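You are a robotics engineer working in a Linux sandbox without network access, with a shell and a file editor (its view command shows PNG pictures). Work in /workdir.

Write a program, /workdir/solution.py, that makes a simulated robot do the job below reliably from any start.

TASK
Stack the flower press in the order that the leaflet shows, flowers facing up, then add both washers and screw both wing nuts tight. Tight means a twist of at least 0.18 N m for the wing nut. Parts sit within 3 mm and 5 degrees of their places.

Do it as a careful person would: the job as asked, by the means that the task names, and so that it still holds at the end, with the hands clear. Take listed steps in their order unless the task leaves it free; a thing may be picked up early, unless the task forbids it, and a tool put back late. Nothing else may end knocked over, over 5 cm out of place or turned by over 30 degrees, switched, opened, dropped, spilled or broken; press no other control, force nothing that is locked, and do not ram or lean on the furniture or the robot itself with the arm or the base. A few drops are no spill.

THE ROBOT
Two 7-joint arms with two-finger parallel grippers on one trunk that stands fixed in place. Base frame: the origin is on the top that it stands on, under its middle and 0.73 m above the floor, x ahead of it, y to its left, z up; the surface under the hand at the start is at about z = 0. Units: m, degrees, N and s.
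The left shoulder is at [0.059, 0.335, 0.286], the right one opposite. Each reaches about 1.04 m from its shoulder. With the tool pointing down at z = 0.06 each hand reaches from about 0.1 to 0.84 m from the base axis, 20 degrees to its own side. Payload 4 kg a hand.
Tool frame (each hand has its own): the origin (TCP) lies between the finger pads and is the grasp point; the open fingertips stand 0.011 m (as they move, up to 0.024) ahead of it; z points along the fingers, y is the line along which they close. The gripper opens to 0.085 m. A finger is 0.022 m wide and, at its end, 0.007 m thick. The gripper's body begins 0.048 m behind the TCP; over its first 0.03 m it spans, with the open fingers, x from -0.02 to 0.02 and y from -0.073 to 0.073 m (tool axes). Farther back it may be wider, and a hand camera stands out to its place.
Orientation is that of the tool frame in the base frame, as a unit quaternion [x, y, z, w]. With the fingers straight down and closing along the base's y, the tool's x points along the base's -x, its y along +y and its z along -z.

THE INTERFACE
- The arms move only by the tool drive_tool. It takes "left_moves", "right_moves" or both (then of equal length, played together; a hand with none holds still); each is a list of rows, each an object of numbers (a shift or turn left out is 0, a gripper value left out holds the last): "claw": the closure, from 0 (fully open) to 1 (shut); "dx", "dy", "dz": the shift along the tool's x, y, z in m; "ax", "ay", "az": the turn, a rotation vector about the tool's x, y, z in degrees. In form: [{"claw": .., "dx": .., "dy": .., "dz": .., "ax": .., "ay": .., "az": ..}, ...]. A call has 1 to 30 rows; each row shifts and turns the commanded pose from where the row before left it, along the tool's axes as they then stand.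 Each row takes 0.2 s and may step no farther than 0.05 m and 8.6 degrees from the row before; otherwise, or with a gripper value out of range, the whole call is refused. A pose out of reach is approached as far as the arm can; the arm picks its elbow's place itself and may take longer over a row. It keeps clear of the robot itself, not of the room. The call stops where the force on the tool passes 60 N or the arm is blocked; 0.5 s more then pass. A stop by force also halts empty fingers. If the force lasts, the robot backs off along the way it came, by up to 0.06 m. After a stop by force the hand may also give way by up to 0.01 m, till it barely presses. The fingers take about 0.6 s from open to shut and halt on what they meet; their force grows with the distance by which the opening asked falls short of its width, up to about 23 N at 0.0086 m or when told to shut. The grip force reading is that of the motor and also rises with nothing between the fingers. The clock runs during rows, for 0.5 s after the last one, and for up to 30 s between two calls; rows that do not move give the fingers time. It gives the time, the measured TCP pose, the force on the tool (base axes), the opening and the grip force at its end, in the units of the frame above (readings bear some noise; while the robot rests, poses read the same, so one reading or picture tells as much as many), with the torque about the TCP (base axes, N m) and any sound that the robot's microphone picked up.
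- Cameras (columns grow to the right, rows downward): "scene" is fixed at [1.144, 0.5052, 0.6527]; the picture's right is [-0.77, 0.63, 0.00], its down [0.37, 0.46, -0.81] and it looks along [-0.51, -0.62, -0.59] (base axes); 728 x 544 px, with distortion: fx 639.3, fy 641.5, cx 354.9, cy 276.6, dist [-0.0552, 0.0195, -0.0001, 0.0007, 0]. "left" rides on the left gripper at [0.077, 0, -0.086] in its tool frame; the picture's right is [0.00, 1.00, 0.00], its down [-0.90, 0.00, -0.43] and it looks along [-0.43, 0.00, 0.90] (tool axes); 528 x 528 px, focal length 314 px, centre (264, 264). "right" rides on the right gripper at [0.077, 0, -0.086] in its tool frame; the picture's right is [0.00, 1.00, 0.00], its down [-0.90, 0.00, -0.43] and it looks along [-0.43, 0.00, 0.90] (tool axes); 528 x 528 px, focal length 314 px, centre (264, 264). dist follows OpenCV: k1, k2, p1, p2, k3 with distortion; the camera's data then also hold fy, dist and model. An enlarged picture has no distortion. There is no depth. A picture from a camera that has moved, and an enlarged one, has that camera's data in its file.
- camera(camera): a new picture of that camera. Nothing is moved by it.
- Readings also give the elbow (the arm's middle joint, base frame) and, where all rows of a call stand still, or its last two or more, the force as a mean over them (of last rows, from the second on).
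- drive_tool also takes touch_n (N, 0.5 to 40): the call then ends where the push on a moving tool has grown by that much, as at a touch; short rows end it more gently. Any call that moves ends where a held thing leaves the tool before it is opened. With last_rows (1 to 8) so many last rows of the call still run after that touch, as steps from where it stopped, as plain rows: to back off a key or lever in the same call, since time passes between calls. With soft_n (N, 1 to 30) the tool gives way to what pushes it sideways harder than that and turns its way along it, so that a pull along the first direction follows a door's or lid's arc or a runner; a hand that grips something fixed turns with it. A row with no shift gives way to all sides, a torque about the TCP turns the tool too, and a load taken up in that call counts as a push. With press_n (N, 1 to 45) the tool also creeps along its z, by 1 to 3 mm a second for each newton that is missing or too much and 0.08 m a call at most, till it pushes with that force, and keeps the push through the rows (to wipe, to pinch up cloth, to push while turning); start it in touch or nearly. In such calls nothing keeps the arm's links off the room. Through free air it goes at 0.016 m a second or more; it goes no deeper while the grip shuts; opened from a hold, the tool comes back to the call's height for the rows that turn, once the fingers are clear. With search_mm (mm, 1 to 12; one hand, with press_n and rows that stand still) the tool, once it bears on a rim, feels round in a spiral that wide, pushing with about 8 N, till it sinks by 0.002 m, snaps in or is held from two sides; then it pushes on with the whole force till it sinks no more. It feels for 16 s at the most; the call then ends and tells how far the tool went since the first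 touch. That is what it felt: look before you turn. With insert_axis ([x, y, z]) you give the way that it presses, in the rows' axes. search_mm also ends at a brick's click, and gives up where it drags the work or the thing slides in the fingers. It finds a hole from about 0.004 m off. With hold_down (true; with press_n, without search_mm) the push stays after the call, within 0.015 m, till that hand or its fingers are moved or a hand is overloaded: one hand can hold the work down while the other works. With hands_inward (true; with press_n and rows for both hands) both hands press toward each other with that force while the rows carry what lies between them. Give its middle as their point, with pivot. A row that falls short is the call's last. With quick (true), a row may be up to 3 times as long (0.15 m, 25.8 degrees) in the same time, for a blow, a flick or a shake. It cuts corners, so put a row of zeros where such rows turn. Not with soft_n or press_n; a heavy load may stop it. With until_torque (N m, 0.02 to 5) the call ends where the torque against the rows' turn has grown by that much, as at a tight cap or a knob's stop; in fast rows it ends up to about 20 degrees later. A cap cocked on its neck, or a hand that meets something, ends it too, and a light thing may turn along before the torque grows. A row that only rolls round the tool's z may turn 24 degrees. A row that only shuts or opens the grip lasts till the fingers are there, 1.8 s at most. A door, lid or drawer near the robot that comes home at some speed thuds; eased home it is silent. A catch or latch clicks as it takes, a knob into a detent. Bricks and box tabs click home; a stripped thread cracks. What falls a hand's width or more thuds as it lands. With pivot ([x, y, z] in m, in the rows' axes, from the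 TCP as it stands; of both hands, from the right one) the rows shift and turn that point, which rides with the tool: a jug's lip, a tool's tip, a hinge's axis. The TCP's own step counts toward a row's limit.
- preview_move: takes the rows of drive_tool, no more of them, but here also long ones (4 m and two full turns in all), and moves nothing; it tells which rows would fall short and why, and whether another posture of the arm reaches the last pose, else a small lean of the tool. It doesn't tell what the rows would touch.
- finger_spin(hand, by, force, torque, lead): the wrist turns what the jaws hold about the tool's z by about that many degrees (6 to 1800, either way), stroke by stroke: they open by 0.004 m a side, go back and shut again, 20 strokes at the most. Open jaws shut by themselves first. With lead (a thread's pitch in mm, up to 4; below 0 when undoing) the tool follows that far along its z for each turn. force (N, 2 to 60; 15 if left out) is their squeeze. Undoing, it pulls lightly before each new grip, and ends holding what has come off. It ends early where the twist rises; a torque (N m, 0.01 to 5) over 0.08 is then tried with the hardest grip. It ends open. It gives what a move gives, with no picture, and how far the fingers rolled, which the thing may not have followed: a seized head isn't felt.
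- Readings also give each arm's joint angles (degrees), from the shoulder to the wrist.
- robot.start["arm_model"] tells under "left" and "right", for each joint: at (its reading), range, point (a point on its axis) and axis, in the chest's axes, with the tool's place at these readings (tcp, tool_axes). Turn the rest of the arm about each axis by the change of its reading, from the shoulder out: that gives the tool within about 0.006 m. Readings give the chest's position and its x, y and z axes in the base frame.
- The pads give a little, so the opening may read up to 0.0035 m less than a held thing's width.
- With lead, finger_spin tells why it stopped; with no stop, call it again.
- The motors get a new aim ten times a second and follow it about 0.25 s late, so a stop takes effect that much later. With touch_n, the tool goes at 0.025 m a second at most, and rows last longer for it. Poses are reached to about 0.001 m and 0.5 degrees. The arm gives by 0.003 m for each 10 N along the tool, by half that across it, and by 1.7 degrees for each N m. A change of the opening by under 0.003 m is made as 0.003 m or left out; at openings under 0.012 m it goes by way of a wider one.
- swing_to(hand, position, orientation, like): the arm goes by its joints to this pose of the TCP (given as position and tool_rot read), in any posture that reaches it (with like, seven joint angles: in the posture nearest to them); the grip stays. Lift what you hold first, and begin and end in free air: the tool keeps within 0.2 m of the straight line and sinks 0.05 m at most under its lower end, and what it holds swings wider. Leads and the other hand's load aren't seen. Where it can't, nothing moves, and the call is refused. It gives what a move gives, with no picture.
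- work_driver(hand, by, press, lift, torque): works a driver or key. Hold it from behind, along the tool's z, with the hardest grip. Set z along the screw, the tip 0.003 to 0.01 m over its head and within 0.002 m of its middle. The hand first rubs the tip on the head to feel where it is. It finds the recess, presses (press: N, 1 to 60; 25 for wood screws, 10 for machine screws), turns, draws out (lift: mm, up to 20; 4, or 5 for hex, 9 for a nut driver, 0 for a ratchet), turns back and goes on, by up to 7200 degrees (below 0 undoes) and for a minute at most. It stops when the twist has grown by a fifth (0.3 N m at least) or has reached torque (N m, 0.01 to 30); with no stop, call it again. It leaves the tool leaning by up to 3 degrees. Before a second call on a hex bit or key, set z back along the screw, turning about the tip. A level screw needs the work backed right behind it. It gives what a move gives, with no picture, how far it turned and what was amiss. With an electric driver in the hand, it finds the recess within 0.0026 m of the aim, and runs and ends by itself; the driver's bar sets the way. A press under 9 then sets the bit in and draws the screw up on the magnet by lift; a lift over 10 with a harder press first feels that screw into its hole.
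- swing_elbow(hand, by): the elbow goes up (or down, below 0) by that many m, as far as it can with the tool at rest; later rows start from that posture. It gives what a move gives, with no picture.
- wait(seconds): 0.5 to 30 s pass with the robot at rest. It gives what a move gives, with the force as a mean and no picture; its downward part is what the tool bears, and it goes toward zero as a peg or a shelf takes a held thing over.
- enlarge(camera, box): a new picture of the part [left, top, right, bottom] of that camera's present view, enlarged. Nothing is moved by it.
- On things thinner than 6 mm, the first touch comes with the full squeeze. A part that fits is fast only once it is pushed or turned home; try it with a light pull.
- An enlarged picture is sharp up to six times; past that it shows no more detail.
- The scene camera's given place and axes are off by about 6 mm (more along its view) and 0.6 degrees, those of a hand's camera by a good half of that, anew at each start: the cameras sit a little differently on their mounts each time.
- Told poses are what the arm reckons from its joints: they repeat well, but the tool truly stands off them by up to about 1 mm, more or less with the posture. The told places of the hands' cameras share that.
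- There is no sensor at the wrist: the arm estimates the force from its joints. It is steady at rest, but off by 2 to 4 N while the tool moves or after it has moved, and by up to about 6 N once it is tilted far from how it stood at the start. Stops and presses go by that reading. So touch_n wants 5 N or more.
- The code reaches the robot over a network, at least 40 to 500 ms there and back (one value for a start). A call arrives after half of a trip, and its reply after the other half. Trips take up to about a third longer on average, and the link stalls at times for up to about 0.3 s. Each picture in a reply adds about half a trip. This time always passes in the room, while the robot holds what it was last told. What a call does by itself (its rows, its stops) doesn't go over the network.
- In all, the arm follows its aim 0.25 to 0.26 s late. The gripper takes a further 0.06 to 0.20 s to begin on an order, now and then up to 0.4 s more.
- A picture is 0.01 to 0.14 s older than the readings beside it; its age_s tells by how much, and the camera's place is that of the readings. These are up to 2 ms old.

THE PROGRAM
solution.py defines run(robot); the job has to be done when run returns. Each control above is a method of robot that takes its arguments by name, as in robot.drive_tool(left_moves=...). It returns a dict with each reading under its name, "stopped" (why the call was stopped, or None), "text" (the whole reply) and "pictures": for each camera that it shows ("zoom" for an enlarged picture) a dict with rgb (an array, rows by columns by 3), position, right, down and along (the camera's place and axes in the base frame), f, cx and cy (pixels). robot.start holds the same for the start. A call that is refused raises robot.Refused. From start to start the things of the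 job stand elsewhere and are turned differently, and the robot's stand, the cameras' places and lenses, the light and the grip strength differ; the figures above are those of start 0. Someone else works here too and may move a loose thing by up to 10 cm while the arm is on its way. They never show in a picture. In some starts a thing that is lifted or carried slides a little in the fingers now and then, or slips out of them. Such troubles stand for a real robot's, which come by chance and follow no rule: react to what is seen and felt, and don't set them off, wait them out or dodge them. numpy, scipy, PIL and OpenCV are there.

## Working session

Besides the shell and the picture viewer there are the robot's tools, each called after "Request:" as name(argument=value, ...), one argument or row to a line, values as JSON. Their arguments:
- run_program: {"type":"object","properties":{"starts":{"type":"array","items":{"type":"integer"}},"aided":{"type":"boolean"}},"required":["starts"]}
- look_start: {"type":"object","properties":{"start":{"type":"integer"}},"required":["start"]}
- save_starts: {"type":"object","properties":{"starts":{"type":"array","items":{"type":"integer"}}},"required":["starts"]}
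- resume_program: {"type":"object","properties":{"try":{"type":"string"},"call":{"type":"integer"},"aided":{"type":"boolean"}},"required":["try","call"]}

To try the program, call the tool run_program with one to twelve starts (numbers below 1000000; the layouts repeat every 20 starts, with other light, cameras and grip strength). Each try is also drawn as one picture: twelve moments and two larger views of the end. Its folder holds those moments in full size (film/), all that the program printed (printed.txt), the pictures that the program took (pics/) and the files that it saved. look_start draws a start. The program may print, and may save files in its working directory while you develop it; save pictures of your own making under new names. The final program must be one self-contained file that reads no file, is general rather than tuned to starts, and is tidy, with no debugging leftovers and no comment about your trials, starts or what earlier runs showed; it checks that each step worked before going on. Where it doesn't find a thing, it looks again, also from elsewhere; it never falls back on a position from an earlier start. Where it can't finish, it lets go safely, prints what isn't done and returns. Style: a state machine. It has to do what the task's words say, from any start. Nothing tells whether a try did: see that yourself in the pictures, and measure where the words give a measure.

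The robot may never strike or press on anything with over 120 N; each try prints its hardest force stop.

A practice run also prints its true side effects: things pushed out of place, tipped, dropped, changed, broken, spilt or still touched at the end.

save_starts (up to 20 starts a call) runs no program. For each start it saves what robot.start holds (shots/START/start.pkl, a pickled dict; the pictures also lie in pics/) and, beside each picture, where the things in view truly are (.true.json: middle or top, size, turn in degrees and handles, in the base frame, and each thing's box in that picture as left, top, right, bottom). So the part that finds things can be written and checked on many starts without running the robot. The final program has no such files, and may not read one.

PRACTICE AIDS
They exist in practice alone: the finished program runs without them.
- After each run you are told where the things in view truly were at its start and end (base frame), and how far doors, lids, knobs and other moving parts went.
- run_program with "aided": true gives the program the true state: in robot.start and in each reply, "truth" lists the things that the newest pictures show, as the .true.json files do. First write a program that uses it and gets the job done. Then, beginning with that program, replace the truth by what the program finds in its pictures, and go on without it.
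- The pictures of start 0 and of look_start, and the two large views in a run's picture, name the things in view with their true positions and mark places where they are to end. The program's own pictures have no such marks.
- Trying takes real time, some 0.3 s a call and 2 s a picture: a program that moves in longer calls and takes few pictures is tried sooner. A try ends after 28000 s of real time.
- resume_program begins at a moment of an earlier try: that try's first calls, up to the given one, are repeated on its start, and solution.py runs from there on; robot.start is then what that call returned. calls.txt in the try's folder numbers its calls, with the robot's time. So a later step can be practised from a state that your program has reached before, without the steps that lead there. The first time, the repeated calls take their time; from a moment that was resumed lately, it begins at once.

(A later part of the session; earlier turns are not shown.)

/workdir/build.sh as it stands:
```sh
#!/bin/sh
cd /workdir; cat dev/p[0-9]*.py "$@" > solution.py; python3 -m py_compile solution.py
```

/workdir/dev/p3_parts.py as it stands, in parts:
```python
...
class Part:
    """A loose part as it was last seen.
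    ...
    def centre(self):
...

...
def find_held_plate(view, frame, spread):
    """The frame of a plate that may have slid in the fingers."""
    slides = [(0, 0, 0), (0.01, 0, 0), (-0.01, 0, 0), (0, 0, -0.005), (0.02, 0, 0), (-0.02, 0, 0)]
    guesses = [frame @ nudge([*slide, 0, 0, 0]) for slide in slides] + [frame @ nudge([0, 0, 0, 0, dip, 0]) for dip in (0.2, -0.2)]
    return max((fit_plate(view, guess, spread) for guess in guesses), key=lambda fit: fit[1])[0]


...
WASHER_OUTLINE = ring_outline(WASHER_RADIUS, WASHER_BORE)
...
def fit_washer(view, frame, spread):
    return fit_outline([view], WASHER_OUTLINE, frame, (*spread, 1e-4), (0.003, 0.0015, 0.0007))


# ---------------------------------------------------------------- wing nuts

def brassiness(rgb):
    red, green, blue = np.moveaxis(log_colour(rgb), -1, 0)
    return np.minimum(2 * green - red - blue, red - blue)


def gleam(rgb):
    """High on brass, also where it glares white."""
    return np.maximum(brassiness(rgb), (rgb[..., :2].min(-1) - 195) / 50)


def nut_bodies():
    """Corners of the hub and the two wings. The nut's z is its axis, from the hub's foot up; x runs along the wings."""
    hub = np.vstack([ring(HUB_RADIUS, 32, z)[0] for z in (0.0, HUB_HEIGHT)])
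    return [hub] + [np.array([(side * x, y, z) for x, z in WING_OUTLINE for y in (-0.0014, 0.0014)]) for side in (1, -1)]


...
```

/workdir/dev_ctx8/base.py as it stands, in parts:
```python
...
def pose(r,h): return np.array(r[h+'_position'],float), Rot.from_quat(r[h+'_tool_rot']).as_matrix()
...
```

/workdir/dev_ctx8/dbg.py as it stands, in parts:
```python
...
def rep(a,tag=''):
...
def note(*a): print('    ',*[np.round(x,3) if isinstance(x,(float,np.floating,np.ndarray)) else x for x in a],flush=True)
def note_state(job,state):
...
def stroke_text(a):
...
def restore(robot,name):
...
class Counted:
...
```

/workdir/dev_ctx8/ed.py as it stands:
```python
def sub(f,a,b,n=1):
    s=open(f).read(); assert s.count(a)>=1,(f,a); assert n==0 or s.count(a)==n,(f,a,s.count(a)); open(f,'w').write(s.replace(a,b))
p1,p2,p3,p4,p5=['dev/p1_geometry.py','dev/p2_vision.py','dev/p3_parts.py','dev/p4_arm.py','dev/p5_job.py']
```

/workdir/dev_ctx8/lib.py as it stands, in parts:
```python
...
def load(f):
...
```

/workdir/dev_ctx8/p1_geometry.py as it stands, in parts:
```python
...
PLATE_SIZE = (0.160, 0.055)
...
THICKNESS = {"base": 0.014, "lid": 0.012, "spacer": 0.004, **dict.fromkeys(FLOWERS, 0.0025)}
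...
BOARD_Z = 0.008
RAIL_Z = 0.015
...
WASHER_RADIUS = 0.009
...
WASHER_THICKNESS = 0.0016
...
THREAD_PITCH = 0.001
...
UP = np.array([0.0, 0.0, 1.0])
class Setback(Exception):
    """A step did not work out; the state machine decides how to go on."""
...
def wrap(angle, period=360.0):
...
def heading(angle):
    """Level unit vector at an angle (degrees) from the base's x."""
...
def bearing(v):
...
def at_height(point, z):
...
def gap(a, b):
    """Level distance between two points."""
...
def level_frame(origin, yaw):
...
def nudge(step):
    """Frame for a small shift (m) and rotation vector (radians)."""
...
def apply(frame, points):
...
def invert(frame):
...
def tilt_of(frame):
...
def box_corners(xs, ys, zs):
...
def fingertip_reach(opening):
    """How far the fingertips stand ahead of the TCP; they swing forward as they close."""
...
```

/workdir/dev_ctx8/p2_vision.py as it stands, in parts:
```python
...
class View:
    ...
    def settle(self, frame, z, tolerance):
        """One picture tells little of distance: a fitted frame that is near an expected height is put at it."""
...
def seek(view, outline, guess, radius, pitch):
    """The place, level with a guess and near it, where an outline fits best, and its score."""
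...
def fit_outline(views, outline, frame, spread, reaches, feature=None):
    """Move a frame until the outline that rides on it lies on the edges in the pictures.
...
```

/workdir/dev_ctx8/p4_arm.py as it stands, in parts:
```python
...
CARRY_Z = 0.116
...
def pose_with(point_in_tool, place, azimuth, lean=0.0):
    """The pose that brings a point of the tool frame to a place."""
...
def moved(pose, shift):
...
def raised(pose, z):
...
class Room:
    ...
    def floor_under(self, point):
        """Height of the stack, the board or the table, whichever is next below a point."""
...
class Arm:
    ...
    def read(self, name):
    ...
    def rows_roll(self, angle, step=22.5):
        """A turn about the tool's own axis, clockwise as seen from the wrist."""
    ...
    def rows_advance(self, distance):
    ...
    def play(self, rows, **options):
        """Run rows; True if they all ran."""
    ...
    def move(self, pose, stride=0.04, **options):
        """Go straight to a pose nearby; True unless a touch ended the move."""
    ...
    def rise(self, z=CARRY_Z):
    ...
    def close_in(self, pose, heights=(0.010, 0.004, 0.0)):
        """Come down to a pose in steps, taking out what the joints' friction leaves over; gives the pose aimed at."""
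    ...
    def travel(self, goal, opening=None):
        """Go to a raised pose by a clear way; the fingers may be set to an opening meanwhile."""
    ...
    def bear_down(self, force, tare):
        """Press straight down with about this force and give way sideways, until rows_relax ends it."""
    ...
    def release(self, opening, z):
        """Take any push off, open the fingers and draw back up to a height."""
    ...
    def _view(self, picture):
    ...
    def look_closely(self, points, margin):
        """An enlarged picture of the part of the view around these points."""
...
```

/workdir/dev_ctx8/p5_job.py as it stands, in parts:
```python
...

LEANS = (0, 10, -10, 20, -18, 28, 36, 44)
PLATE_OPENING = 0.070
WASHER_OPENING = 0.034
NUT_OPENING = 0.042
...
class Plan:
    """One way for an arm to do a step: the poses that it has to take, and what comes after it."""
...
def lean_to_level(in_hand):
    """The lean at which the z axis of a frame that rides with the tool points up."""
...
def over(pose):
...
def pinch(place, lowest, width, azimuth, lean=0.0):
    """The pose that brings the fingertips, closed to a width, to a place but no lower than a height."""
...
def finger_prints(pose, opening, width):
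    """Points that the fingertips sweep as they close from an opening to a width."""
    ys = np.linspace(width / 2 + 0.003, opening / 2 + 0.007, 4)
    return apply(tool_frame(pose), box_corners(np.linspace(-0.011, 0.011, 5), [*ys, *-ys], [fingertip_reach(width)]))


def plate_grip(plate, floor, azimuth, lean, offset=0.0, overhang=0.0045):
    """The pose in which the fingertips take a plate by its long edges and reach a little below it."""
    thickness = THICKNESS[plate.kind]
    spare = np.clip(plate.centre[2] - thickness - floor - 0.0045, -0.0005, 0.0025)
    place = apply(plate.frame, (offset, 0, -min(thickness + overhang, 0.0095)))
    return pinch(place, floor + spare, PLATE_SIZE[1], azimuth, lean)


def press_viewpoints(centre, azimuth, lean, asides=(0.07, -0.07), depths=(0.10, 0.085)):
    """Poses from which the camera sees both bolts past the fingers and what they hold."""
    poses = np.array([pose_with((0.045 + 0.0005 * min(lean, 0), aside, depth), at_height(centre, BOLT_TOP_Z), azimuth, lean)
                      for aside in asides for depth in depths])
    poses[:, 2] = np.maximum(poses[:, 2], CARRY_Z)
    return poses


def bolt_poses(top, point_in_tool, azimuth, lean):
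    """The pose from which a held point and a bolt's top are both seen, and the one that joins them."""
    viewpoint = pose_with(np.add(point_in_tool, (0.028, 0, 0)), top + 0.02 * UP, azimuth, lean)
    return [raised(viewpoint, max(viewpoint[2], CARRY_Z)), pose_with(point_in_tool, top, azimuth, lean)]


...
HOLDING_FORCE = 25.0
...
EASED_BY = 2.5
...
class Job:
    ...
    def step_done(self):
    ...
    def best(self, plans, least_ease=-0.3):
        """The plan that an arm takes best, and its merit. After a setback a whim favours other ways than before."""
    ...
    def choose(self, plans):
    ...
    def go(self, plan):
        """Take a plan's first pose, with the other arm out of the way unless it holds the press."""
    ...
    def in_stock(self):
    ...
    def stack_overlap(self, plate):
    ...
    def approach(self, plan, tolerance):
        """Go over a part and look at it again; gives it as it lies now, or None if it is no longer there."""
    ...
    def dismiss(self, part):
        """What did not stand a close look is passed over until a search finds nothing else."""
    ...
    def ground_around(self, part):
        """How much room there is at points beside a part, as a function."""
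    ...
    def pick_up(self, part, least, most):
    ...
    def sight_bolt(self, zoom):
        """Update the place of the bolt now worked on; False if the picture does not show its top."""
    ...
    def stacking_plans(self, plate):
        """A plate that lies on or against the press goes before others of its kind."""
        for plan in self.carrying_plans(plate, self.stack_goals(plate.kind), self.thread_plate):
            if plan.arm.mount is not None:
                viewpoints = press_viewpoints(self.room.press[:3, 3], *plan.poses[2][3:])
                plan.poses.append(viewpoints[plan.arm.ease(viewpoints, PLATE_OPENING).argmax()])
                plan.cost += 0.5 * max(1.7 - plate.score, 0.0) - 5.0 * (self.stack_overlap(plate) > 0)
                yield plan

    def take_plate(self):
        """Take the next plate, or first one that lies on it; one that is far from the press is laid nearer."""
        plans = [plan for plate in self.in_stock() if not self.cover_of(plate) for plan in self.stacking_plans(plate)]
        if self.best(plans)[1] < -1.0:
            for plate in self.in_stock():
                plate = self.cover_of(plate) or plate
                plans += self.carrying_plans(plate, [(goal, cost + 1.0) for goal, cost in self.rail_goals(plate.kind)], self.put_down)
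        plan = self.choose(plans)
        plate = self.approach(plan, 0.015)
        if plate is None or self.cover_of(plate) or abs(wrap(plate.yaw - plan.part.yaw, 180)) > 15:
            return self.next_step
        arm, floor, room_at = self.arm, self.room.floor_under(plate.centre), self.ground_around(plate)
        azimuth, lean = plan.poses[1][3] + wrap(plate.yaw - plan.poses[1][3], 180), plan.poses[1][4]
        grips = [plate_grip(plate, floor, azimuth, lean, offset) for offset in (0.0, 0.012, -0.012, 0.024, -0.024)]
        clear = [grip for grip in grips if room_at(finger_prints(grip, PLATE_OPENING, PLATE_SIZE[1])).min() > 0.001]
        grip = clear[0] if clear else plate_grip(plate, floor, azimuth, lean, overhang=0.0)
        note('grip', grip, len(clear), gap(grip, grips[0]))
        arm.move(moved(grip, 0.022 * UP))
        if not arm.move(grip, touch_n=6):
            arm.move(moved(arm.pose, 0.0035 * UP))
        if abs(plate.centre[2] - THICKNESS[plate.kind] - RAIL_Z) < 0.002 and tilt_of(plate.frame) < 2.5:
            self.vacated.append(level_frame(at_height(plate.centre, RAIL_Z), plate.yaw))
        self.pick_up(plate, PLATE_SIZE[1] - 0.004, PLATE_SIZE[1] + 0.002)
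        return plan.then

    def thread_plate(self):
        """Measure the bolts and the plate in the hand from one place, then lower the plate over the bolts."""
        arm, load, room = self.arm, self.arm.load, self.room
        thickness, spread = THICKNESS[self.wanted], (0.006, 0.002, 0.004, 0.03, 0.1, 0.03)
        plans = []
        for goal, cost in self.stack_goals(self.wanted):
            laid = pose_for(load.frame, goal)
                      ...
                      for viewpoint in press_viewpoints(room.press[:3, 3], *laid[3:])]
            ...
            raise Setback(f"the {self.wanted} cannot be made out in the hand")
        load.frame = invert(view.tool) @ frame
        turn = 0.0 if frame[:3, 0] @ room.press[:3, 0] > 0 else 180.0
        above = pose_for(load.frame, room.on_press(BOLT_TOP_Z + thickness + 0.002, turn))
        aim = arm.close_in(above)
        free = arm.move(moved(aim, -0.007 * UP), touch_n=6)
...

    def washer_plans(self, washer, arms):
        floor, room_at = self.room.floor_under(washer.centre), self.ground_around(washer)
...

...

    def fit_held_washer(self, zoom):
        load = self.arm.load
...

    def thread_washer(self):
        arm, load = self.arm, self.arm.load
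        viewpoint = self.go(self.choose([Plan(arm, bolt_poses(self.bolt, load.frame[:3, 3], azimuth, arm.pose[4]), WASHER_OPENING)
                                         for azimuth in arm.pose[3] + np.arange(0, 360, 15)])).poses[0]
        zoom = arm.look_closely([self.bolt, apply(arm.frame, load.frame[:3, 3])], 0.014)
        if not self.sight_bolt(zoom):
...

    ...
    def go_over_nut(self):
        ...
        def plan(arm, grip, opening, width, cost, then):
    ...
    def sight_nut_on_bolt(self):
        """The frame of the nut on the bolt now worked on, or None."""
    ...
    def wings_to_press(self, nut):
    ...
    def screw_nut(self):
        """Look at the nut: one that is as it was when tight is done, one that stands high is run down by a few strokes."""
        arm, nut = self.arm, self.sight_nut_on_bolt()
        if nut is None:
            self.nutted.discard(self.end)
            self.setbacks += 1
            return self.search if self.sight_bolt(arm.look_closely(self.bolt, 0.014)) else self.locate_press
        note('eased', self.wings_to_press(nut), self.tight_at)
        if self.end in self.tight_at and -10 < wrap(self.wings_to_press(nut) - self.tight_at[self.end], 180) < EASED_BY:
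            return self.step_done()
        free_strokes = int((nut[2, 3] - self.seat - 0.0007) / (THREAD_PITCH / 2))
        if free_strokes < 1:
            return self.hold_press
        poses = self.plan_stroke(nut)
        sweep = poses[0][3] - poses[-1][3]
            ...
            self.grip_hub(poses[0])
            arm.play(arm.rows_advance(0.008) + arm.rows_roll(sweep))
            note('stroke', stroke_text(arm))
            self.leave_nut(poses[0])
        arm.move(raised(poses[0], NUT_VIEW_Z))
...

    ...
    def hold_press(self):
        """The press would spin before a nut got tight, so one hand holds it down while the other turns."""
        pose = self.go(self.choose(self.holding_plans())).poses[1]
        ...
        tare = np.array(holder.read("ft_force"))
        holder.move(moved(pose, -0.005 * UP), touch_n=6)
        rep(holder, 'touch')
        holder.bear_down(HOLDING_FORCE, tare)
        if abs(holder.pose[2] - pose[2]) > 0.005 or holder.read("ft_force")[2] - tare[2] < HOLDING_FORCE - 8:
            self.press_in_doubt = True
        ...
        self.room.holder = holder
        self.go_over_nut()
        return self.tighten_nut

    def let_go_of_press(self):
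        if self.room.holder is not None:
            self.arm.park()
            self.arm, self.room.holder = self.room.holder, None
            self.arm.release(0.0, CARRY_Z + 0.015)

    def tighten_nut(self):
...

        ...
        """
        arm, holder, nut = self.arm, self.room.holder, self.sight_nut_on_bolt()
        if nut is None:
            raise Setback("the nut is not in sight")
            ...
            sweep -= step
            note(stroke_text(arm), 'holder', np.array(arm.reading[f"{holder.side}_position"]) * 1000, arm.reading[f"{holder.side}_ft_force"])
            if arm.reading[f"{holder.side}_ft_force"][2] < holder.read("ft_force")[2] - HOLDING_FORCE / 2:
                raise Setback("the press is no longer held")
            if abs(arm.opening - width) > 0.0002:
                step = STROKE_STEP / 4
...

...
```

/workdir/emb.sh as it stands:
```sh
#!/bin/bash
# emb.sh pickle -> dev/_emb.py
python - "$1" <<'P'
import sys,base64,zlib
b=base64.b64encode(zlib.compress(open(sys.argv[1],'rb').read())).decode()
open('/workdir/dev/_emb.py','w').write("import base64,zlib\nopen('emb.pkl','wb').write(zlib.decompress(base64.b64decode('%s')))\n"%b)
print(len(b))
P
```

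```bash
cd /workdir && cat /tmp/x.py; cut -c1-200 runs/032_start116/printed.txt | grep -v "^     q "; ls runs/032_start116/pics | tail -20
```

```text
def run(robot):
    job=restore(Counted(robot,281),'emb.pkl')
    job.search(); job.take_washer()
    def truth():
        T=[(t['centre']) for t in job.robot.last.get('truth') or [] if 'washer' in t['name']]; T.sort(key=lambda c:gap(c,spot)); note(T[:1]); return np.array(T[0])
    arm=job.arm
    cand=[apply(job.room.board,(s*0.155,0.0,0)) for s in (1,-1)]
    spot=min(cand,key=lambda c:gap(c,arm.pose))
    pose=pose_with(arm.load.frame[:3,3],at_height(spot,BOARD_Z+0.0016),arm.pose[3],arm.pose[4])
    arm.travel(raised(pose,CARRY_Z)); arm.move(moved(pose,0.012*UP)); arm.move(moved(pose,-0.002*UP),touch_n=5)
    arm.release(WASHER_OPENING,CARRY_Z)
    arm.look(); place=truth()
    for trial,(lean,dz,o) in enumerate([(60,-0.002,0.0),(60,-0.002,0.0165),(45,-0.002,0.0),(68,-0.002,0.0),(-55,-0.002,0.0)]):
        note('TRIAL',lean,dz,o)
        corner=np.array([-0.0095*np.sign(lean),0,fingertip_reach(0.018)-0.0005])
        plans=[Plan(a,[raised(g,CARRY_Z),g],0.023) for a in job.arms for az in range(0,360,15) for g in [pose_with(corner,at_height(place,BOARD_Z),az,lean)]]
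        try:
            grip=job.go(job.choose(plans)).poses[1]; arm=job.arm
            aim=arm.close_in(moved(grip,0.008*UP),(0.012,0.0))
            free=arm.move(moved(aim,-0.012*UP),touch_n=6); rep(arm,'touch'); note('dz',(arm.pose[2]-grip[2])*1000)
            arm.move(moved(arm.pose,dz*UP)); rep(arm,'set')
            arm.look_closely(place,0.016)
            arm.play(arm.rows_open(o)); rep(arm,'closed %.1f'%arm.read('grip_force'))
            arm.look_closely(place,0.016)
            arm.play(arm.rows_relax()); arm.move(moved(arm.pose,0.015*UP),stride=0.005); rep(arm,'lifted')
            arm.look_closely(place+0.015*UP,0.016); truth()
            arm.move(moved(arm.pose,-0.013*UP))
            arm.release(0.023,CARRY_Z); arm.look(); place=truth()
        except Setback as e:
            note('FAILED',e)
     plan left [   0.415    0.05     0.258 -134.       0.   ] 0.678
     stock washer 354,193,15.0 y0 t0 s0.82
     plan right [  0.351   0.19    0.116 220.    -10.   ] 1.182
     stock washer 355,191,15.0 y0 t0 s1.02
     washer [0.355 0.191 0.015] 0.98 [0.354 0.191 0.017] 0.039 1.0
     plan right [  0.351   0.188   0.116 220.    -10.   ] 1.511
     grasp r p [350.  188.   35.1] [-140.  -10.] err [-0.5  0.1  0.5] F [-0.8, 0.3, 4.1] w 0.0176  
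     stop r p [299.5 155.1  33.9] [-140.  -10.] err [-0.   0.1  7.8] F [0.1, 0.0, 0.2] w 0.0176 stopped in row 1 (right hand): the force on the tool changed by as much as was asked; the  
     [[0.303, 0.157, 0.009]]
     TRIAL 60 -0.002 0.0
     plan left [  0.314   0.168   0.116 225.     60.   ] -3.208
     stop l p [313.8 168.1  29.6] [-135.1   59.7] err [-0.4  0.2  5.8] F [0.4, -4.1, 1.2] w 0.0228 stopped in row 1 (left hand): the force on the tool changed by as much as was asked; the c 
     touch l p [313.8 168.1  29.6] [-135.1   59.7] err [0. 0. 0.] F [0.4, -4.1, 1.2] w 0.0228 stopped in row 1 (left hand): the force on the tool changed by as much as was asked; the c 
     dz 1.755
     set l p [313.8 168.1  29.6] [-135.1   59.8] err [0. 0. 2.] F [0.4, -4.1, 5.7] w 0.0228  
     closed 28.0 l p [313.8 168.3  29.4] [-135.1   60. ] err [0.  0.2 1.8] F [0.6, -2.4, 5.4] w 0.0  
     stop l p [313.1 168.   36.6] [-135.    59.7] err [-0.6 -0.3 -7.9] F [0.4, -3.3, 0.9] w 0.0 stopped in row 3 (left hand): the held thing left the tool; the commanded pose is now the  
     lifted l p [313.1 168.   36.6] [-135.    59.7] err [0. 0. 0.] F [0.4, -3.3, 0.9] w 0.0 stopped in row 3 (left hand): the held thing left the tool; the commanded pose is now the  
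     [[0.289, 0.149, 0.009]]
     [[0.289, 0.149, 0.009]]
     TRIAL 60 -0.002 0.016
     plan left [  0.3     0.16    0.116 225.     60.   ] -3.122
     stop l p [299.9 160.4  29.3] [-135.2   60.1] err [-0.4  0.1  4.9] F [0.9, -3.2, 1.3] w 0.0228 stopped in row 1 (left hand): the force on the tool changed by as much as was asked; the c 
     touch l p [299.9 160.4  29.3] [-135.2   60.1] err [0. 0. 0.] F [0.9, -3.2, 1.3] w 0.0228 stopped in row 1 (left hand): the force on the tool changed by as much as was asked; the c 
     dz 1.455
     set l p [299.9 160.4  29.2] [-135.2   60.2] err [0.  0.  1.9] F [1.0, -3.1, 5.6] w 0.0228  
     closed 0.4 l p [299.9 160.6  29.4] [-135.    60.1] err [0.  0.2 2.1] F [1.0, -2.7, 6.6] w 0.0152  
     lifted l p [300.2 160.4  44.2] [-134.4   59.8] err [ 0.2 -0.2 -0.2] F [0.7, -3.1, 0.3] w 0.0148  
     [[0.28, 0.143, 0.009]]
     [[0.28, 0.143, 0.009]]
     TRIAL 45 -0.002 0.0
     plan left [  0.287   0.15    0.116 225.     45.   ] 0.375
     stop l p [287.6 150.3  32.6] [-135.1   45. ] err [0.8 0.4 4.4] F [1.4, -1.7, 0.7] w 0.0228 stopped in row 1 (left hand): the force on the tool changed by as much as was asked; the c 
     touch l p [287.6 150.3  32.6] [-135.1   45. ] err [0. 0. 0.] F [1.4, -1.7, 0.7] w 0.0228 stopped in row 1 (left hand): the force on the tool changed by as much as was asked; the c 
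     dz 1.453
     set l p [287.5 150.2  32.6] [-135.1   45. ] err [-0.1 -0.1  2. ] F [1.1, -1.6, 6.0] w 0.0228  
     closed 37.6 l p [287.5 150.2  32.9] [-134.9   44.6] err [-0.1 -0.1  2.3] F [2.3, -1.7, 6.8] w 0.0164  
     lifted l p [285.2 149.9  48. ] [-134.8   44.7] err [-1.  -0.6  0.1] F [1.0, -2.4, -0.4] w 0.0164  
     [[0.277, 0.143, 0.024]]
     [[0.276, 0.142, 0.009]]
     TRIAL 68 -0.002 0.0
     FAILED no arm can get there
     TRIAL -55 -0.002 0.0
     FAILED no arm can get there
359_zoom.json
359_zoom.png
363_left.json
363_left.png
371_zoom.json
371_zoom.png
373_zoom.json
373_zoom.png
376_zoom.json
376_zoom.png
380_left.json
380_left.png
388_zoom.json
388_zoom.png
390_zoom.json
390_zoom.png
393_zoom.json
393_zoom.png
397_left.json
397_left.png
```

```bash
cd /workdir && cp -r dev dev_ctx9 && cat > /tmp/edit1.py <<'E'
exec(open('dev/ed.py').read())
# ---- washers
sub(p3,'''    return fit_outline([view], WASHER_OUTLINE, frame, (*spread, 1e-4), (0.003, 0.0015, 0.0007))
''','''    return fit_outline([view], WASHER_OUTLINE, frame, (*spread, 1e-4), (0.003, 0.0015, 0.0007))


def measure_washer(views, guess, floor):
    """The frame of the loose washer near a guess, and its support, from close pictures, the newest first.

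    It lies flat on a rail or on the floor, or it leans; which way it leans takes two pictures to tell.
    """
    view = views[0]
    middle, _ = seek(view, WASHER_OUTLINE, guess, 0.006, 0.00015)
    flat, support = fit_washer(view, level_frame(middle, 0.0), (0.004, 0.004, 0.008, 0.03, 0.03))
    for z in (RAIL_Z, floor):
        flat = view.settle(flat, z + WASHER_THICKNESS, 0.003)
    fits = [(flat, support, support + 0.1)]
    for yaw in range(0, 360, 45) if support < 0.9 or tilt_of(flat) > 5 else ():
        frame, support = fit_washer(view, level_frame(middle, yaw) @ nudge([0, 0, 0, 0, 0.5, 0]), (0.004, 0.004, 0.004, 0.2, 0.15))
        supports = [support] + [fit_washer(other, frame, (0.002, 0.002, 0.002, 0.005, 0.005))[1] for other in views[1:]]
        fits.append((frame, support, np.mean(supports) - abs(tilt_of(frame) - 30) / 1000))
    return max(fits, key=lambda fit: fit[2])[:2]
''')
sub(p5,'WASHER_OPENING = 0.034','WASHER_OPENING = 0.026')
sub(p5,'''    viewpoint = pose_with(np.add(point_in_tool, (0.028, 0, 0)), top + 0.02 * UP, azimuth, lean)
''','''    viewpoint = pose_with(point_in_tool, top + 0.02 * UP - 0.028 * heading(azimuth), azimuth, lean)
''')
sub(p5,'''def press_viewpoints(''','''def lies_bare(washer, floor):
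    return tilt_of(washer.frame) < 12 and washer.centre[2] < floor + WASHER_THICKNESS + 0.002


def washer_grips(washer, floor):
    """Poses in which the fingers take a washer by its rim, each with the lean that then holds it level.

    On a rail the fingertips reach down past it. If it leans they stand beside what it leans on.
    If it lies bare on the floor only their sharp corners get a hold on it.
    """
    width, tilt = 2 * WASHER_RADIUS, tilt_of(washer.frame)
    if lies_bare(washer, floor):
        corner = np.array([-FINGER_WIDTH / 2, 0.0, fingertip_reach(width)])
        return [(pose_with(corner, at_height(washer.centre, floor), azimuth, lean), lean)
                for azimuth in range(0, 360, 10) for lean in (40, 45)]
    if tilt >= 12:
        downhill = bearing(washer.frame[:3, 2])
        place = at_height(washer.centre + 0.008 * heading(downhill), floor + 0.001)
        return [(pinch(place, 0.0, width, downhill + turn), lean) for turn, lean in ((0, tilt), (180, -tilt))]
    return [(pinch(washer.centre - 0.005 * UP, floor - 0.0005, width, azimuth, lean), lean)
            for azimuth in range(0, 360, 10) for lean in (0, 10, -10, 20, 30)]


def press_viewpoints(''')
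sub(p5,'LEANS = (0, 10, -10, 20, -18, 28, 36, 44)\n','FINGER_WIDTH = 0.022\nLEANS = (0, 10, -10, 20, -18, 28, 36, 44)\n')
sub(p5,'box_corners(np.linspace(-0.011, 0.011, 5), [*ys, *-ys]','box_corners(FINGER_WIDTH * np.linspace(-0.5, 0.5, 5), [*ys, *-ys]')
s=open(p5).read()
a=s.index('    def washer_plans('); b=s.index('    def fit_held_washer(')
s=s[:a]+'''    def washer_plans(self, washer):
        room_at, grips = self.ground_around(washer), washer_grips(washer, self.room.floor_under(washer.centre))
        for arm, lean in itertools.product(self.arms, {lean for _, lean in grips}):
            at_bolt = self.best([Plan(arm, bolt_poses(self.bolt, 0.019 * UP, azimuth, lean), WASHER_OPENING)
                                 for azimuth in range(0, 360, 30)], 0.05)[0]
            for grip in [grip for grip, level in grips if level == lean and arm.mount is not None]:
                room = room_at(finger_prints(grip, WASHER_OPENING, 2 * WASHER_RADIUS))
                cost = abs(lean) / 60 + 2.0 * (room < 0.001).any() + np.maximum(1 - room / 0.008, 0).mean() * 4
                yield Plan(arm, [over(grip), grip], WASHER_OPENING, cost + 5.0 * (at_bolt is None) - washer.score, washer)

    def take_washer(self):
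        """Measure a washer from close by, once more from over its grip, and take it by its rim."""
        washer = self.approach(self.choose([plan for part in self.in_stock() for plan in self.washer_plans(part)]), 0.015)
        if washer is None:
            return self.next_step
        zooms, floor = [], self.room.floor_under(washer.centre)
        for _ in range(2):
            zooms.insert(0, self.arm.look_closely(washer.centre, 0.02))
            washer.frame, support = measure_washer(zooms, washer.centre, floor)
            note('washer', washer.centre * 1000, tilt_of(washer.frame), bearing(washer.frame[:3, 2]), support)
            if support < 0.6:
                return self.dismiss(washer)
            grip = self.go(self.choose(self.washer_plans(washer))).poses[1]
        arm, bare = self.arm, lies_bare(washer, floor)
        aim = arm.close_in(moved(grip, 0.008 * UP), (0.012, 0.0))
        touched = not arm.move(moved(aim, -(0.012 if bare else 0.008) * UP), touch_n=6)
        if touched:
            arm.move(moved(arm.pose, (-0.002 if bare else 0.001) * UP))
        slope = np.arcsin(washer.frame[:3, 2] @ heading(grip[3]))
        washer.frame = level_frame(washer.centre, grip[3]) @ nudge([0, 0, 0, 0, slope, 0])
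        self.pick_up(washer, 2 * WASHER_RADIUS - 0.004, 2 * WASHER_RADIUS + 0.0015)
        return self.thread_washer

'''+s[b:]
open(p5,'w').write(s)
sub(p5,'''        viewpoint = self.go(self.choose([Plan(arm, bolt_poses(self.bolt, load.frame[:3, 3], azimuth, arm.pose[4]), WASHER_OPENING)
                                         for azimuth in arm.pose[3] + np.arange(0, 360, 15)])).poses[0]
''','''        plans = [Plan(arm, bolt_poses(self.bolt, load.frame[:3, 3], azimuth, lean_to_level(load.frame) + slack),
                      WASHER_OPENING, abs(slack) / 20)
                 for azimuth in arm.pose[3] + np.arange(0, 360, 15) for slack in (0, 10, -10)]
        viewpoint = self.go(self.choose(plans)).poses[0]
''')
# ---- rolled plates
sub(p5,'''    thickness = THICKNESS[plate.kind]
    spare = np.clip(plate.centre[2] - thickness - floor - 0.0045, -0.0005, 0.0025)
    place = apply(plate.frame, (offset, 0, -min(thickness + overhang, 0.0095)))
''','''    thickness, sag = THICKNESS[plate.kind], max(abs(plate.frame[2, 1]) * PLATE_SIZE[1] / 2 - 0.001, 0.0)
    spare = np.clip(plate.centre[2] - sag - thickness - floor - 0.0045, -0.0005, 0.0025)
    place = apply(plate.frame, (offset, 0, -min(thickness + overhang, 0.0095))) - sag * UP
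''')
sub(p5,'''                plan.cost += 0.5 * max(1.7 - plate.score, 0.0) - 5.0 * (self.stack_overlap(plate) > 0)
''','''                plan.cost += 0.5 * max(1.7 - plate.score, 0.0) + abs(plate.frame[2, 1]) - 5.0 * (self.stack_overlap(plate) > 0)
''')
sub(p5,'PLATE_SIZE[1] - 0.004, PLATE_SIZE[1] + 0.002)','PLATE_SIZE[1] - 0.004, PLATE_SIZE[1] + 0.003)')
sub(p5,'''        load.frame = invert(view.tool) @ frame
        turn = 0.0 if''','''        load.frame = invert(view.tool) @ frame
        if thickness * abs(frame[2, 1]) > 0.0011:
            return self.put_down
        turn = 0.0 if''')
sub(p5,'''        """Measure the bolts and the plate in the hand from one place, then lower the plate over the bolts."""
''','''        """Measure the bolts and the plate in the hand from one place, then lower the plate over the bolts.

        A plate that is held so askew that it would jam on them is laid down flat first.
        """
''')
sub(p3,'''    slides = [(0, 0, 0), (0.01, 0, 0), (-0.01, 0, 0), (0, 0, -0.005), (0.02, 0, 0), (-0.02, 0, 0)]
    guesses = [frame @ nudge([*slide, 0, 0, 0]) for slide in slides] + [frame @ nudge([0, 0, 0, 0, dip, 0]) for dip in (0.2, -0.2)]
''','''    slides = [(0, 0, 0), (0.01, 0, 0), (-0.01, 0, 0), (0, 0, -0.005), (0.02, 0, 0), (-0.02, 0, 0)]
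    turns = [(0, 0.2, 0), (0, -0.2, 0), (-frame[2, 1], 0, 0)]
    guesses = [frame @ nudge([*slide, 0, 0, 0]) for slide in slides] + [frame @ nudge([0, 0, 0, *turn]) for turn in turns]
''')
# ---- hold the press for all strokes
sub(p5,'''        """Look at the nut: one that is as it was when tight is done, one that stands high is run down by a few strokes."""
        arm, nut = self.arm, self.sight_nut_on_bolt()
        if nut is None:
''','''        """Look at the nut: one that is as it was when tight is done, one that stands high is run down by a few strokes.

        Until it has surely caught the thread, it is pushed down as it turns.
        """
        arm, nut = self.arm, self.sight_nut_on_bolt()
        if nut is None:
            if self.room.holder is not None:
                raise Setback("the nut is not in sight")
''')
sub(p5,'''        if self.end in self.tight_at and -10 < wrap(self.wings_to_press(nut) - self.tight_at[self.end], 180) < EASED_BY:
            return self.step_done()
        free_strokes = int((nut[2, 3] - self.seat - 0.0007) / (THREAD_PITCH / 2))
        if free_strokes < 1:
            return self.hold_press
''','''        if self.room.holder is None:
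            eased = wrap(self.wings_to_press(nut) - self.tight_at[self.end], 180) if self.end in self.tight_at else np.inf
            return self.step_done() if -10 < eased < EASED_BY else self.hold_press
        height = nut[2, 3] - self.seat
        free_strokes = int((height - 0.0007) / (THREAD_PITCH / 2))
        if free_strokes < 1:
            return self.tighten_nut
''')
sub(p5,'''            arm.play(arm.rows_advance(0.008) + arm.rows_roll(sweep))
            note('stroke', stroke_text(arm))
''','''            arm.play(arm.rows_advance(0.008 if height > 0.0035 else 0.0015) + arm.rows_roll(sweep))
            note('stroke', stroke_text(arm), 'holder', np.array(arm.reading[f"{self.room.holder.side}_position"]) * 1000, arm.reading[f"{self.room.holder.side}_ft_force"])
            self.check_hold()
''')
sub(p5,'''        holder.move(moved(pose, -0.005 * UP), touch_n=6)
        rep(holder, 'touch')
        holder.bear_down(HOLDING_FORCE, tare)
''','''        if not holder.move(moved(pose, -0.008 * UP), touch_n=6):
            holder.bear_down(HOLDING_FORCE, tare)
        rep(holder, 'holding')
''')
sub(p5,'''        self.go_over_nut()
        return self.tighten_nut

''','''        self.go_over_nut()
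        return self.screw_nut

    def check_hold(self):
        holder = self.room.holder
        if self.arm.reading[f"{holder.side}_ft_force"][2] < holder.read("ft_force")[2] - HOLDING_FORCE / 2:
            raise Setback("the press is no longer held")

''')
sub(p5,'''            if arm.reading[f"{holder.side}_ft_force"][2] < holder.read("ft_force")[2] - HOLDING_FORCE / 2:
                raise Setback("the press is no longer held")
            if abs''','''            self.check_hold()
            if abs''')
sub(p5,'''        arm, holder, nut = self.arm, self.room.holder, self.sight_nut_on_bolt()
''','''        arm, nut = self.arm, self.sight_nut_on_bolt()
''')
sub(p5,'''note(stroke_text(arm), 'holder', np.array(arm.reading[f"{holder.side}_position"]) * 1000, arm.reading[f"{holder.side}_ft_force"])''',
 '''note(stroke_text(arm), 'holder', np.array(arm.reading[f"{self.room.holder.side}_position"]) * 1000, arm.reading[f"{self.room.holder.side}_ft_force"])''')
sub(p5,'"""The press would spin before a nut got tight, so one hand holds it down while the other turns."""','"""The press would turn along with a nut, so one hand holds it down while the other works."""')
E
python /tmp/edit1.py && ./build.sh dev/dbg.py && cat > /tmp/mw2.py <<'E'
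exec(open('dev/lib.py').read())
class R: start=None
job=restore(R,'runs/029_start116/job281.pkl')
def armview(job,f,k,opening=0.034):
    a=job.arms[k]; a.reading=dict(a.reading); a.reading[a.side+'_gripper_width']=opening
    return a._view(load(f))
P='runs/029_start116/pics/'
V=[armview(job,P+'%d_zoom.png'%n,0) for n in (363,378,402,427,442)]
place=at_height((.553,-.004),RAIL_Z)
def d(fit): return '%s t%.0f a%.0f s%.2f'%((fit[0][:3,3]*1000).round(1),tilt_of(fit[0]),bearing(fit[0][:3,2]),fit[1])
for i,v in enumerate(V):
    t=time.time()
    print(i,'eye',(v.frame[:3,3]-place)*1000,d(measure_washer([v],place,BOARD_Z)),round(time.time()-t,2))
    for j,w in enumerate(V):
        if i!=j: print('     ',j,d(measure_washer([v,w],place,BOARD_Z)))
for f,k,c in [(P+'330_zoom.png',1,(.355,.191)),('runs/031_start116/pics/351_zoom.png',1,(.304,.157)),('runs/031_start116/pics/367_zoom.png',1,(.304,.157))]:
    print(f,d(measure_washer([armview(job,f,k)],at_height(c,RAIL_Z),BOARD_Z)))
E
python /tmp/mw2.py
```

```text
0 eye [ 48.3616  57.9657 187.0276] [553.1  -4.   15.1] t33 a-45 s0.99 0.18
      1 [553.1  -3.9  15.3] t34 a-45 s0.99
      2 [553.1  -4.   15.1] t33 a-45 s0.99
      3 [553.1  -4.   15.1] t33 a-45 s0.99
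      4 [553.1  -4.   15.1] t33 a-45 s0.99
1 eye [ 47.1632  57.9671 186.7237] [553.3  -3.8  15.1] t33 a-45 s0.99 0.16
      0 [553.3  -3.8  15.1] t33 a-45 s0.99
      2 [553.3  -3.8  15.1] t33 a-45 s0.99
      3 [553.3  -3.8  15.1] t33 a-45 s0.99
      4 [553.3  -3.9  15. ] t33 a-45 s0.98
2 eye [-47.5541 -57.0769 186.7303] [553.1  -4.1  14.7] t34 a-45 s0.99 0.15
      0 [553.1  -4.1  14.7] t34 a-45 s0.99
      1 [553.1  -4.1  14.7] t34 a-45 s0.99
      3 [553.1  -4.1  14.7] t34 a-45 s0.99
      4 [553.1  -4.1  14.6] t34 a-45 s0.98
3 eye [ 47.7574  57.2764 187.4253] [553.2  -4.1  15.4] t33 a-45 s0.99 0.17
      0 [553.2  -4.1  15.4] t33 a-45 s0.99
      1 [553.2  -4.1  15.4] t33 a-45 s0.99
      2 [553.2  -4.1  15.4] t33 a-45 s0.99
      4 [553.2  -4.1  15.4] t33 a-45 s0.99
4 eye [ 73.2402 -12.8327 187.2252] [553.3  -3.8  15.1] t33 a-45 s1.00 0.15
      0 [553.3  -3.8  15.1] t33 a-45 s1.00
      1 [553.3  -3.8  15.1] t33 a-45 s1.00
      2 [553.3  -3.8  15.1] t33 a-45 s1.00
      3 [553.3  -3.8  15.1] t33 a-45 s1.00
runs/029_start116/pics/330_zoom.png [354.2 190.6  16.6] t0 a-13 s1.00
runs/031_start116/pics/351_zoom.png [304.  156.6   9.6] t0 a38 s1.00
runs/031_start116/pics/367_zoom.png [304.4 156.5   9.6] t0 a40 s1.00
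```

```bash
cd /workdir && ./emb.sh runs/029_start116/job281.pkl && cat > /tmp/x.py <<'E'
def until(job,state,stop):
    while state is not None and state.__name__ not in stop:
        note_state(job,state)
        try: state=state()
        except Setback as e:
            print('Setback',e); job.setbacks+=1; state=job.recover
            if job.setbacks>3: return None
    return state
def run(robot):
    job=restore(Counted(robot,281),'emb.pkl')
    def truth(spot,n='washer'):
        T=[(t['centre']) for t in job.robot.last.get('truth') or [] if n in t['name']]; T.sort(key=lambda c:gap(c,spot)); note('truth',T[:1])
    until(job,job.next_step,['thread_washer'])
    arm=job.arm; load=arm.load
    # entering trials
    for trial,(ox,oy,mode) in enumerate([(0,0,5),(0.9,0,5),(0.9,0,12),(0,0.9,5),(0,0.9,12),(-0.9,0,12),(0,-0.9,12),(0,1.3,12),(1.3,0,12),(0,1.3,'s'),(2,0,'s')]):
        note('ENTER',ox,oy,mode)
        if trial==0:
            plans=[Plan(arm,bolt_poses(job.bolt,load.frame[:3,3],az,lean_to_level(load.frame)),WASHER_OPENING) for az in arm.pose[3]+np.arange(0,360,15)]
            vp=job.go(job.choose(plans)).poses[0]
        else: arm.move(vp)
        zoom=arm.look_closely([job.bolt,apply(arm.frame,load.frame[:3,3])],0.014)
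        job.sight_bolt(zoom); job.fit_held_washer(zoom)
        lean=vp[4]+np.clip(lean_to_level(load.frame)-vp[4],-15,15)
        off=(ox*heading(vp[3])+oy*heading(vp[3]+90))/1000
        aim=arm.close_in(pose_with(load.frame[:3,3],job.bolt+off+(WASHER_THICKNESS+0.002)*UP,vp[3],lean),(0.008,0.004,0.0))
        z0=arm.pose[2]
        if mode=='s':
            arm.play([{}],press_n=8,search_mm=2.5,insert_axis=(arm.frame[:3,:3].T@-UP).tolist()); print(arm.reading['text'][:600]); arm.aim=arm.frame
        else: arm.move(moved(aim,-0.007*UP),touch_n=mode)
        rep(arm,'entered'); note('sank',(z0-arm.pose[2])*1000,'t',job.robot.clock)
        arm.rise()
    arm.move(vp)
    until(job,job.thread_washer,['next_step'])
    # the other washer
    until(job,job.next_step,['thread_washer'])
    arm=job.arm
    for trial in range(4):
        note('BARE',trial)
        load=arm.load
        if load is None: break
        spot=min([apply(job.room.board,(s*0.155,0.02*trial,0)) for s in (1,-1)],key=lambda c:gap(c,arm.pose))
        pose=pose_with(load.frame[:3,3],at_height(spot,BOARD_Z+0.0016),arm.pose[3],lean_to_level(load.frame))
        arm.travel(raised(pose,CARRY_Z))
        job.fit_held_washer(arm.look_closely(apply(arm.frame,load.frame[:3,3]),0.014)); note('level at',lean_to_level(load.frame),load.frame[:3,3]*1000)
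        arm.move(moved(pose,0.012*UP)); arm.move(moved(pose,-0.002*UP),touch_n=5)
        arm.release(WASHER_OPENING,CARRY_Z)
        job.loose=[Part('washer',level_frame(at_height(spot,RAIL_Z),0.))]; job.setbacks=0
        until(job,job.take_washer,['thread_washer']); arm=job.arm
    until(job,job.thread_washer,['next_step'])
E
./build.sh dev/dbg.py dev/_emb.py /tmp/x.py
```

```text
4368
```

Request:
resume_program(
  try="029_start116",
  call=281,
  aided=true,
)

```text
start 116: the program crashed; ended at 722 s after 165 calls; force stops 0; side effects: none; picture: runs/033_start116/film.png
truly, at the start (base frame, m): press base middle [0.407, 0.053, 0.041], turned 135.0 degrees; cardboard spacer middle [0.688, -0.048, 0.017], turned 133.0 degrees; fern blotter middle [0.246, 0.274, 0.016], turned 136.0 degrees; cardboard spacer middle [0.186, 0.214, 0.017], turned 134.0 degrees; poppy blotter middle [0.628, -0.108, 0.016], turned 133.0 degrees; cardboard spacer middle [0.569, -0.17, 0.017], turned 136.0 degrees; marigold blotter middle [0.126, 0.154, 0.016], turned 134.0 degrees; cardboard spacer middle [0.306, 0.334, 0.017], turned 133.0 degrees; lavender blotter middle [0.507, -0.228, 0.016], turned 136.0 degrees; cardboard spacer middle [0.497, 0.143, 0.017], turned 134.0 degrees; press lid middle [0.551, -0.019, 0.02], turned -127.0 degrees; washer middle [0.354, 0.191, 0.016], turned 135.0 degrees; wing nut middle [0.391, -0.025, 0.015], turned 169.0 degrees; wing nut middle [0.403, 0.132, 0.015], turned -41.0 degrees; blue project board middle [0.407, 0.053, 0.008], turned 135.0 degrees; flower press leaflet middle [0.264, -0.212, 0.133], turned 135.0 degrees
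truly, at the end (base frame, m): press base middle [0.413, 0.063, 0.041], turned 155.0 degrees; cardboard spacer middle [0.412, 0.062, 0.043], turned 155.0 degrees; fern blotter middle [0.413, 0.063, 0.027], turned 155.0 degrees; cardboard spacer middle [0.414, 0.063, 0.03], turned 155.0 degrees; poppy blotter middle [0.413, 0.063, 0.033], turned 155.0 degrees; cardboard spacer middle [0.413, 0.063, 0.037], turned 155.0 degrees; marigold blotter middle [0.413, 0.062, 0.04], turned 155.0 degrees; cardboard spacer middle [0.413, 0.063, 0.049], turned 155.0 degrees; lavender blotter middle [0.413, 0.063, 0.046], turned 155.0 degrees; cardboard spacer middle [0.413, 0.062, 0.024], turned 156.0 degrees; press lid middle [0.413, 0.062, 0.057], turned 155.0 degrees; washer middle [0.557, -0.005, 0.009], turned 113.0 degrees; washer middle [0.353, 0.09, 0.064], turned 151.0 degrees; wing nut middle [0.393, -0.025, 0.015], turned 169.0 degrees; wing nut middle [0.405, 0.13, 0.015], turned -40.0 degrees; blue project board middle [0.407, 0.053, 0.008], turned 135.0 degrees

     press [0.413 0.063 0.064] 155.266
     stock washer 555,-5,15.0 y0 t0 s0.71
> revisit_press ('washer', -1) t 689.6 n 428 cpu 7
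     plan left [  0.487   0.059   0.116 240.      0.   ] 0.696
     q l [-1, 55, -64, 89, 52, 69, 48] swivel 50 [-0.1 -0.4 -0.7] [ 0.3 -0.   0.3]
> check_washer ('washer', -1) t 693.5 n 429 cpu 7
     bolt [1.222 0.282]
     washer on the lid [ 3.19  -3.809] 0.244
> search ('washer', -1) t 693.5 n 430 cpu 7
     plan left [   0.554   -0.005    0.258 -134.       0.   ] 0.697
     q l [13, 55, -66, 51, 49, 96, 76] swivel 56 [ 0.3  0.2 -0.4] [-0.3  0.1  0.1]
     stock washer 558,-6,15.0 y0 t0 s0.85
> take_washer ('washer', -1) t 695.6 n 432 cpu 8
     plan left [  0.558  -0.006   0.116 310.      0.   ] -1.421
     q l [14, 58, -48, 65, 41, 73, -9] swivel 42 [ 0.5 -0.  -1.5] [ 0.2 -0.2  0. ]
     stock washer 560,-6,15.0 y0 t0 s0.91
     washer [558.172  -4.948   9.6  ] 0.328 121.659 1.0
     plan left [  0.557   0.002   0.116 280.     40.   ] -2.259
     q l [-20, 66, -70, 97, 52, 30, 23] swivel 60 [-0.  -0.2  1.1] [ 0.  -0.2  0.2]
     washer [557.779  -4.656   9.6  ] 0.135 121.158 1.0
     plan left [  0.558   0.002   0.116 270.     40.   ] -2.476
     q l [-81, 28, -65, 74, 25, 93, 10] swivel 34 [-0.4 -0.4  0.4] [-0.3  0.2 -0. ]
     q l [-21, 74, -78, 90, 51, 44, 36] swivel 72 [-1.  -0.5 -1.3] [ 0.1 -0.1 -0. ]
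     stop l p [558.1   2.3  40.4] [-90.   39.8] err [ 0.8 -0.5 11.6] F [0.1, -1.3, 0.0] w 0.026 stopped in row 1 (left hand): the force on the tool changed by as much as was asked; the c 
     grasp l p [557.7   2.1  38.2] [-89.9  40. ] err [-0.4 -0.2 -0.2] F [-0.2, -1.1, 1.8] w 0.0  
Setback the fingers missed the washer
     BARE 0
> thread_washer ('washer', -1) t 722.2 n 446 cpu 8
Traceback (most recent call last):
  File "solution.py", line 2402, in run
    until(job,job.thread_washer,['next_step'])
    ~~~~~^^^^^^^^^^^^^^^^^^^^^^^^^^^^^^^^^^^^^
  File "solution.py", line 2356, in until
    try: state=state()
               ~~~~~^^
  File "solution.py", line 1906, in thread_washer
    plans = [Plan(arm, bolt_poses(self.bolt, load.frame[:3, 3], azimuth, lean_to_level(load.frame) + slack),
                                             ^^^^^^^^^^
AttributeError: 'NoneType' object has no attribute 'frame'
```

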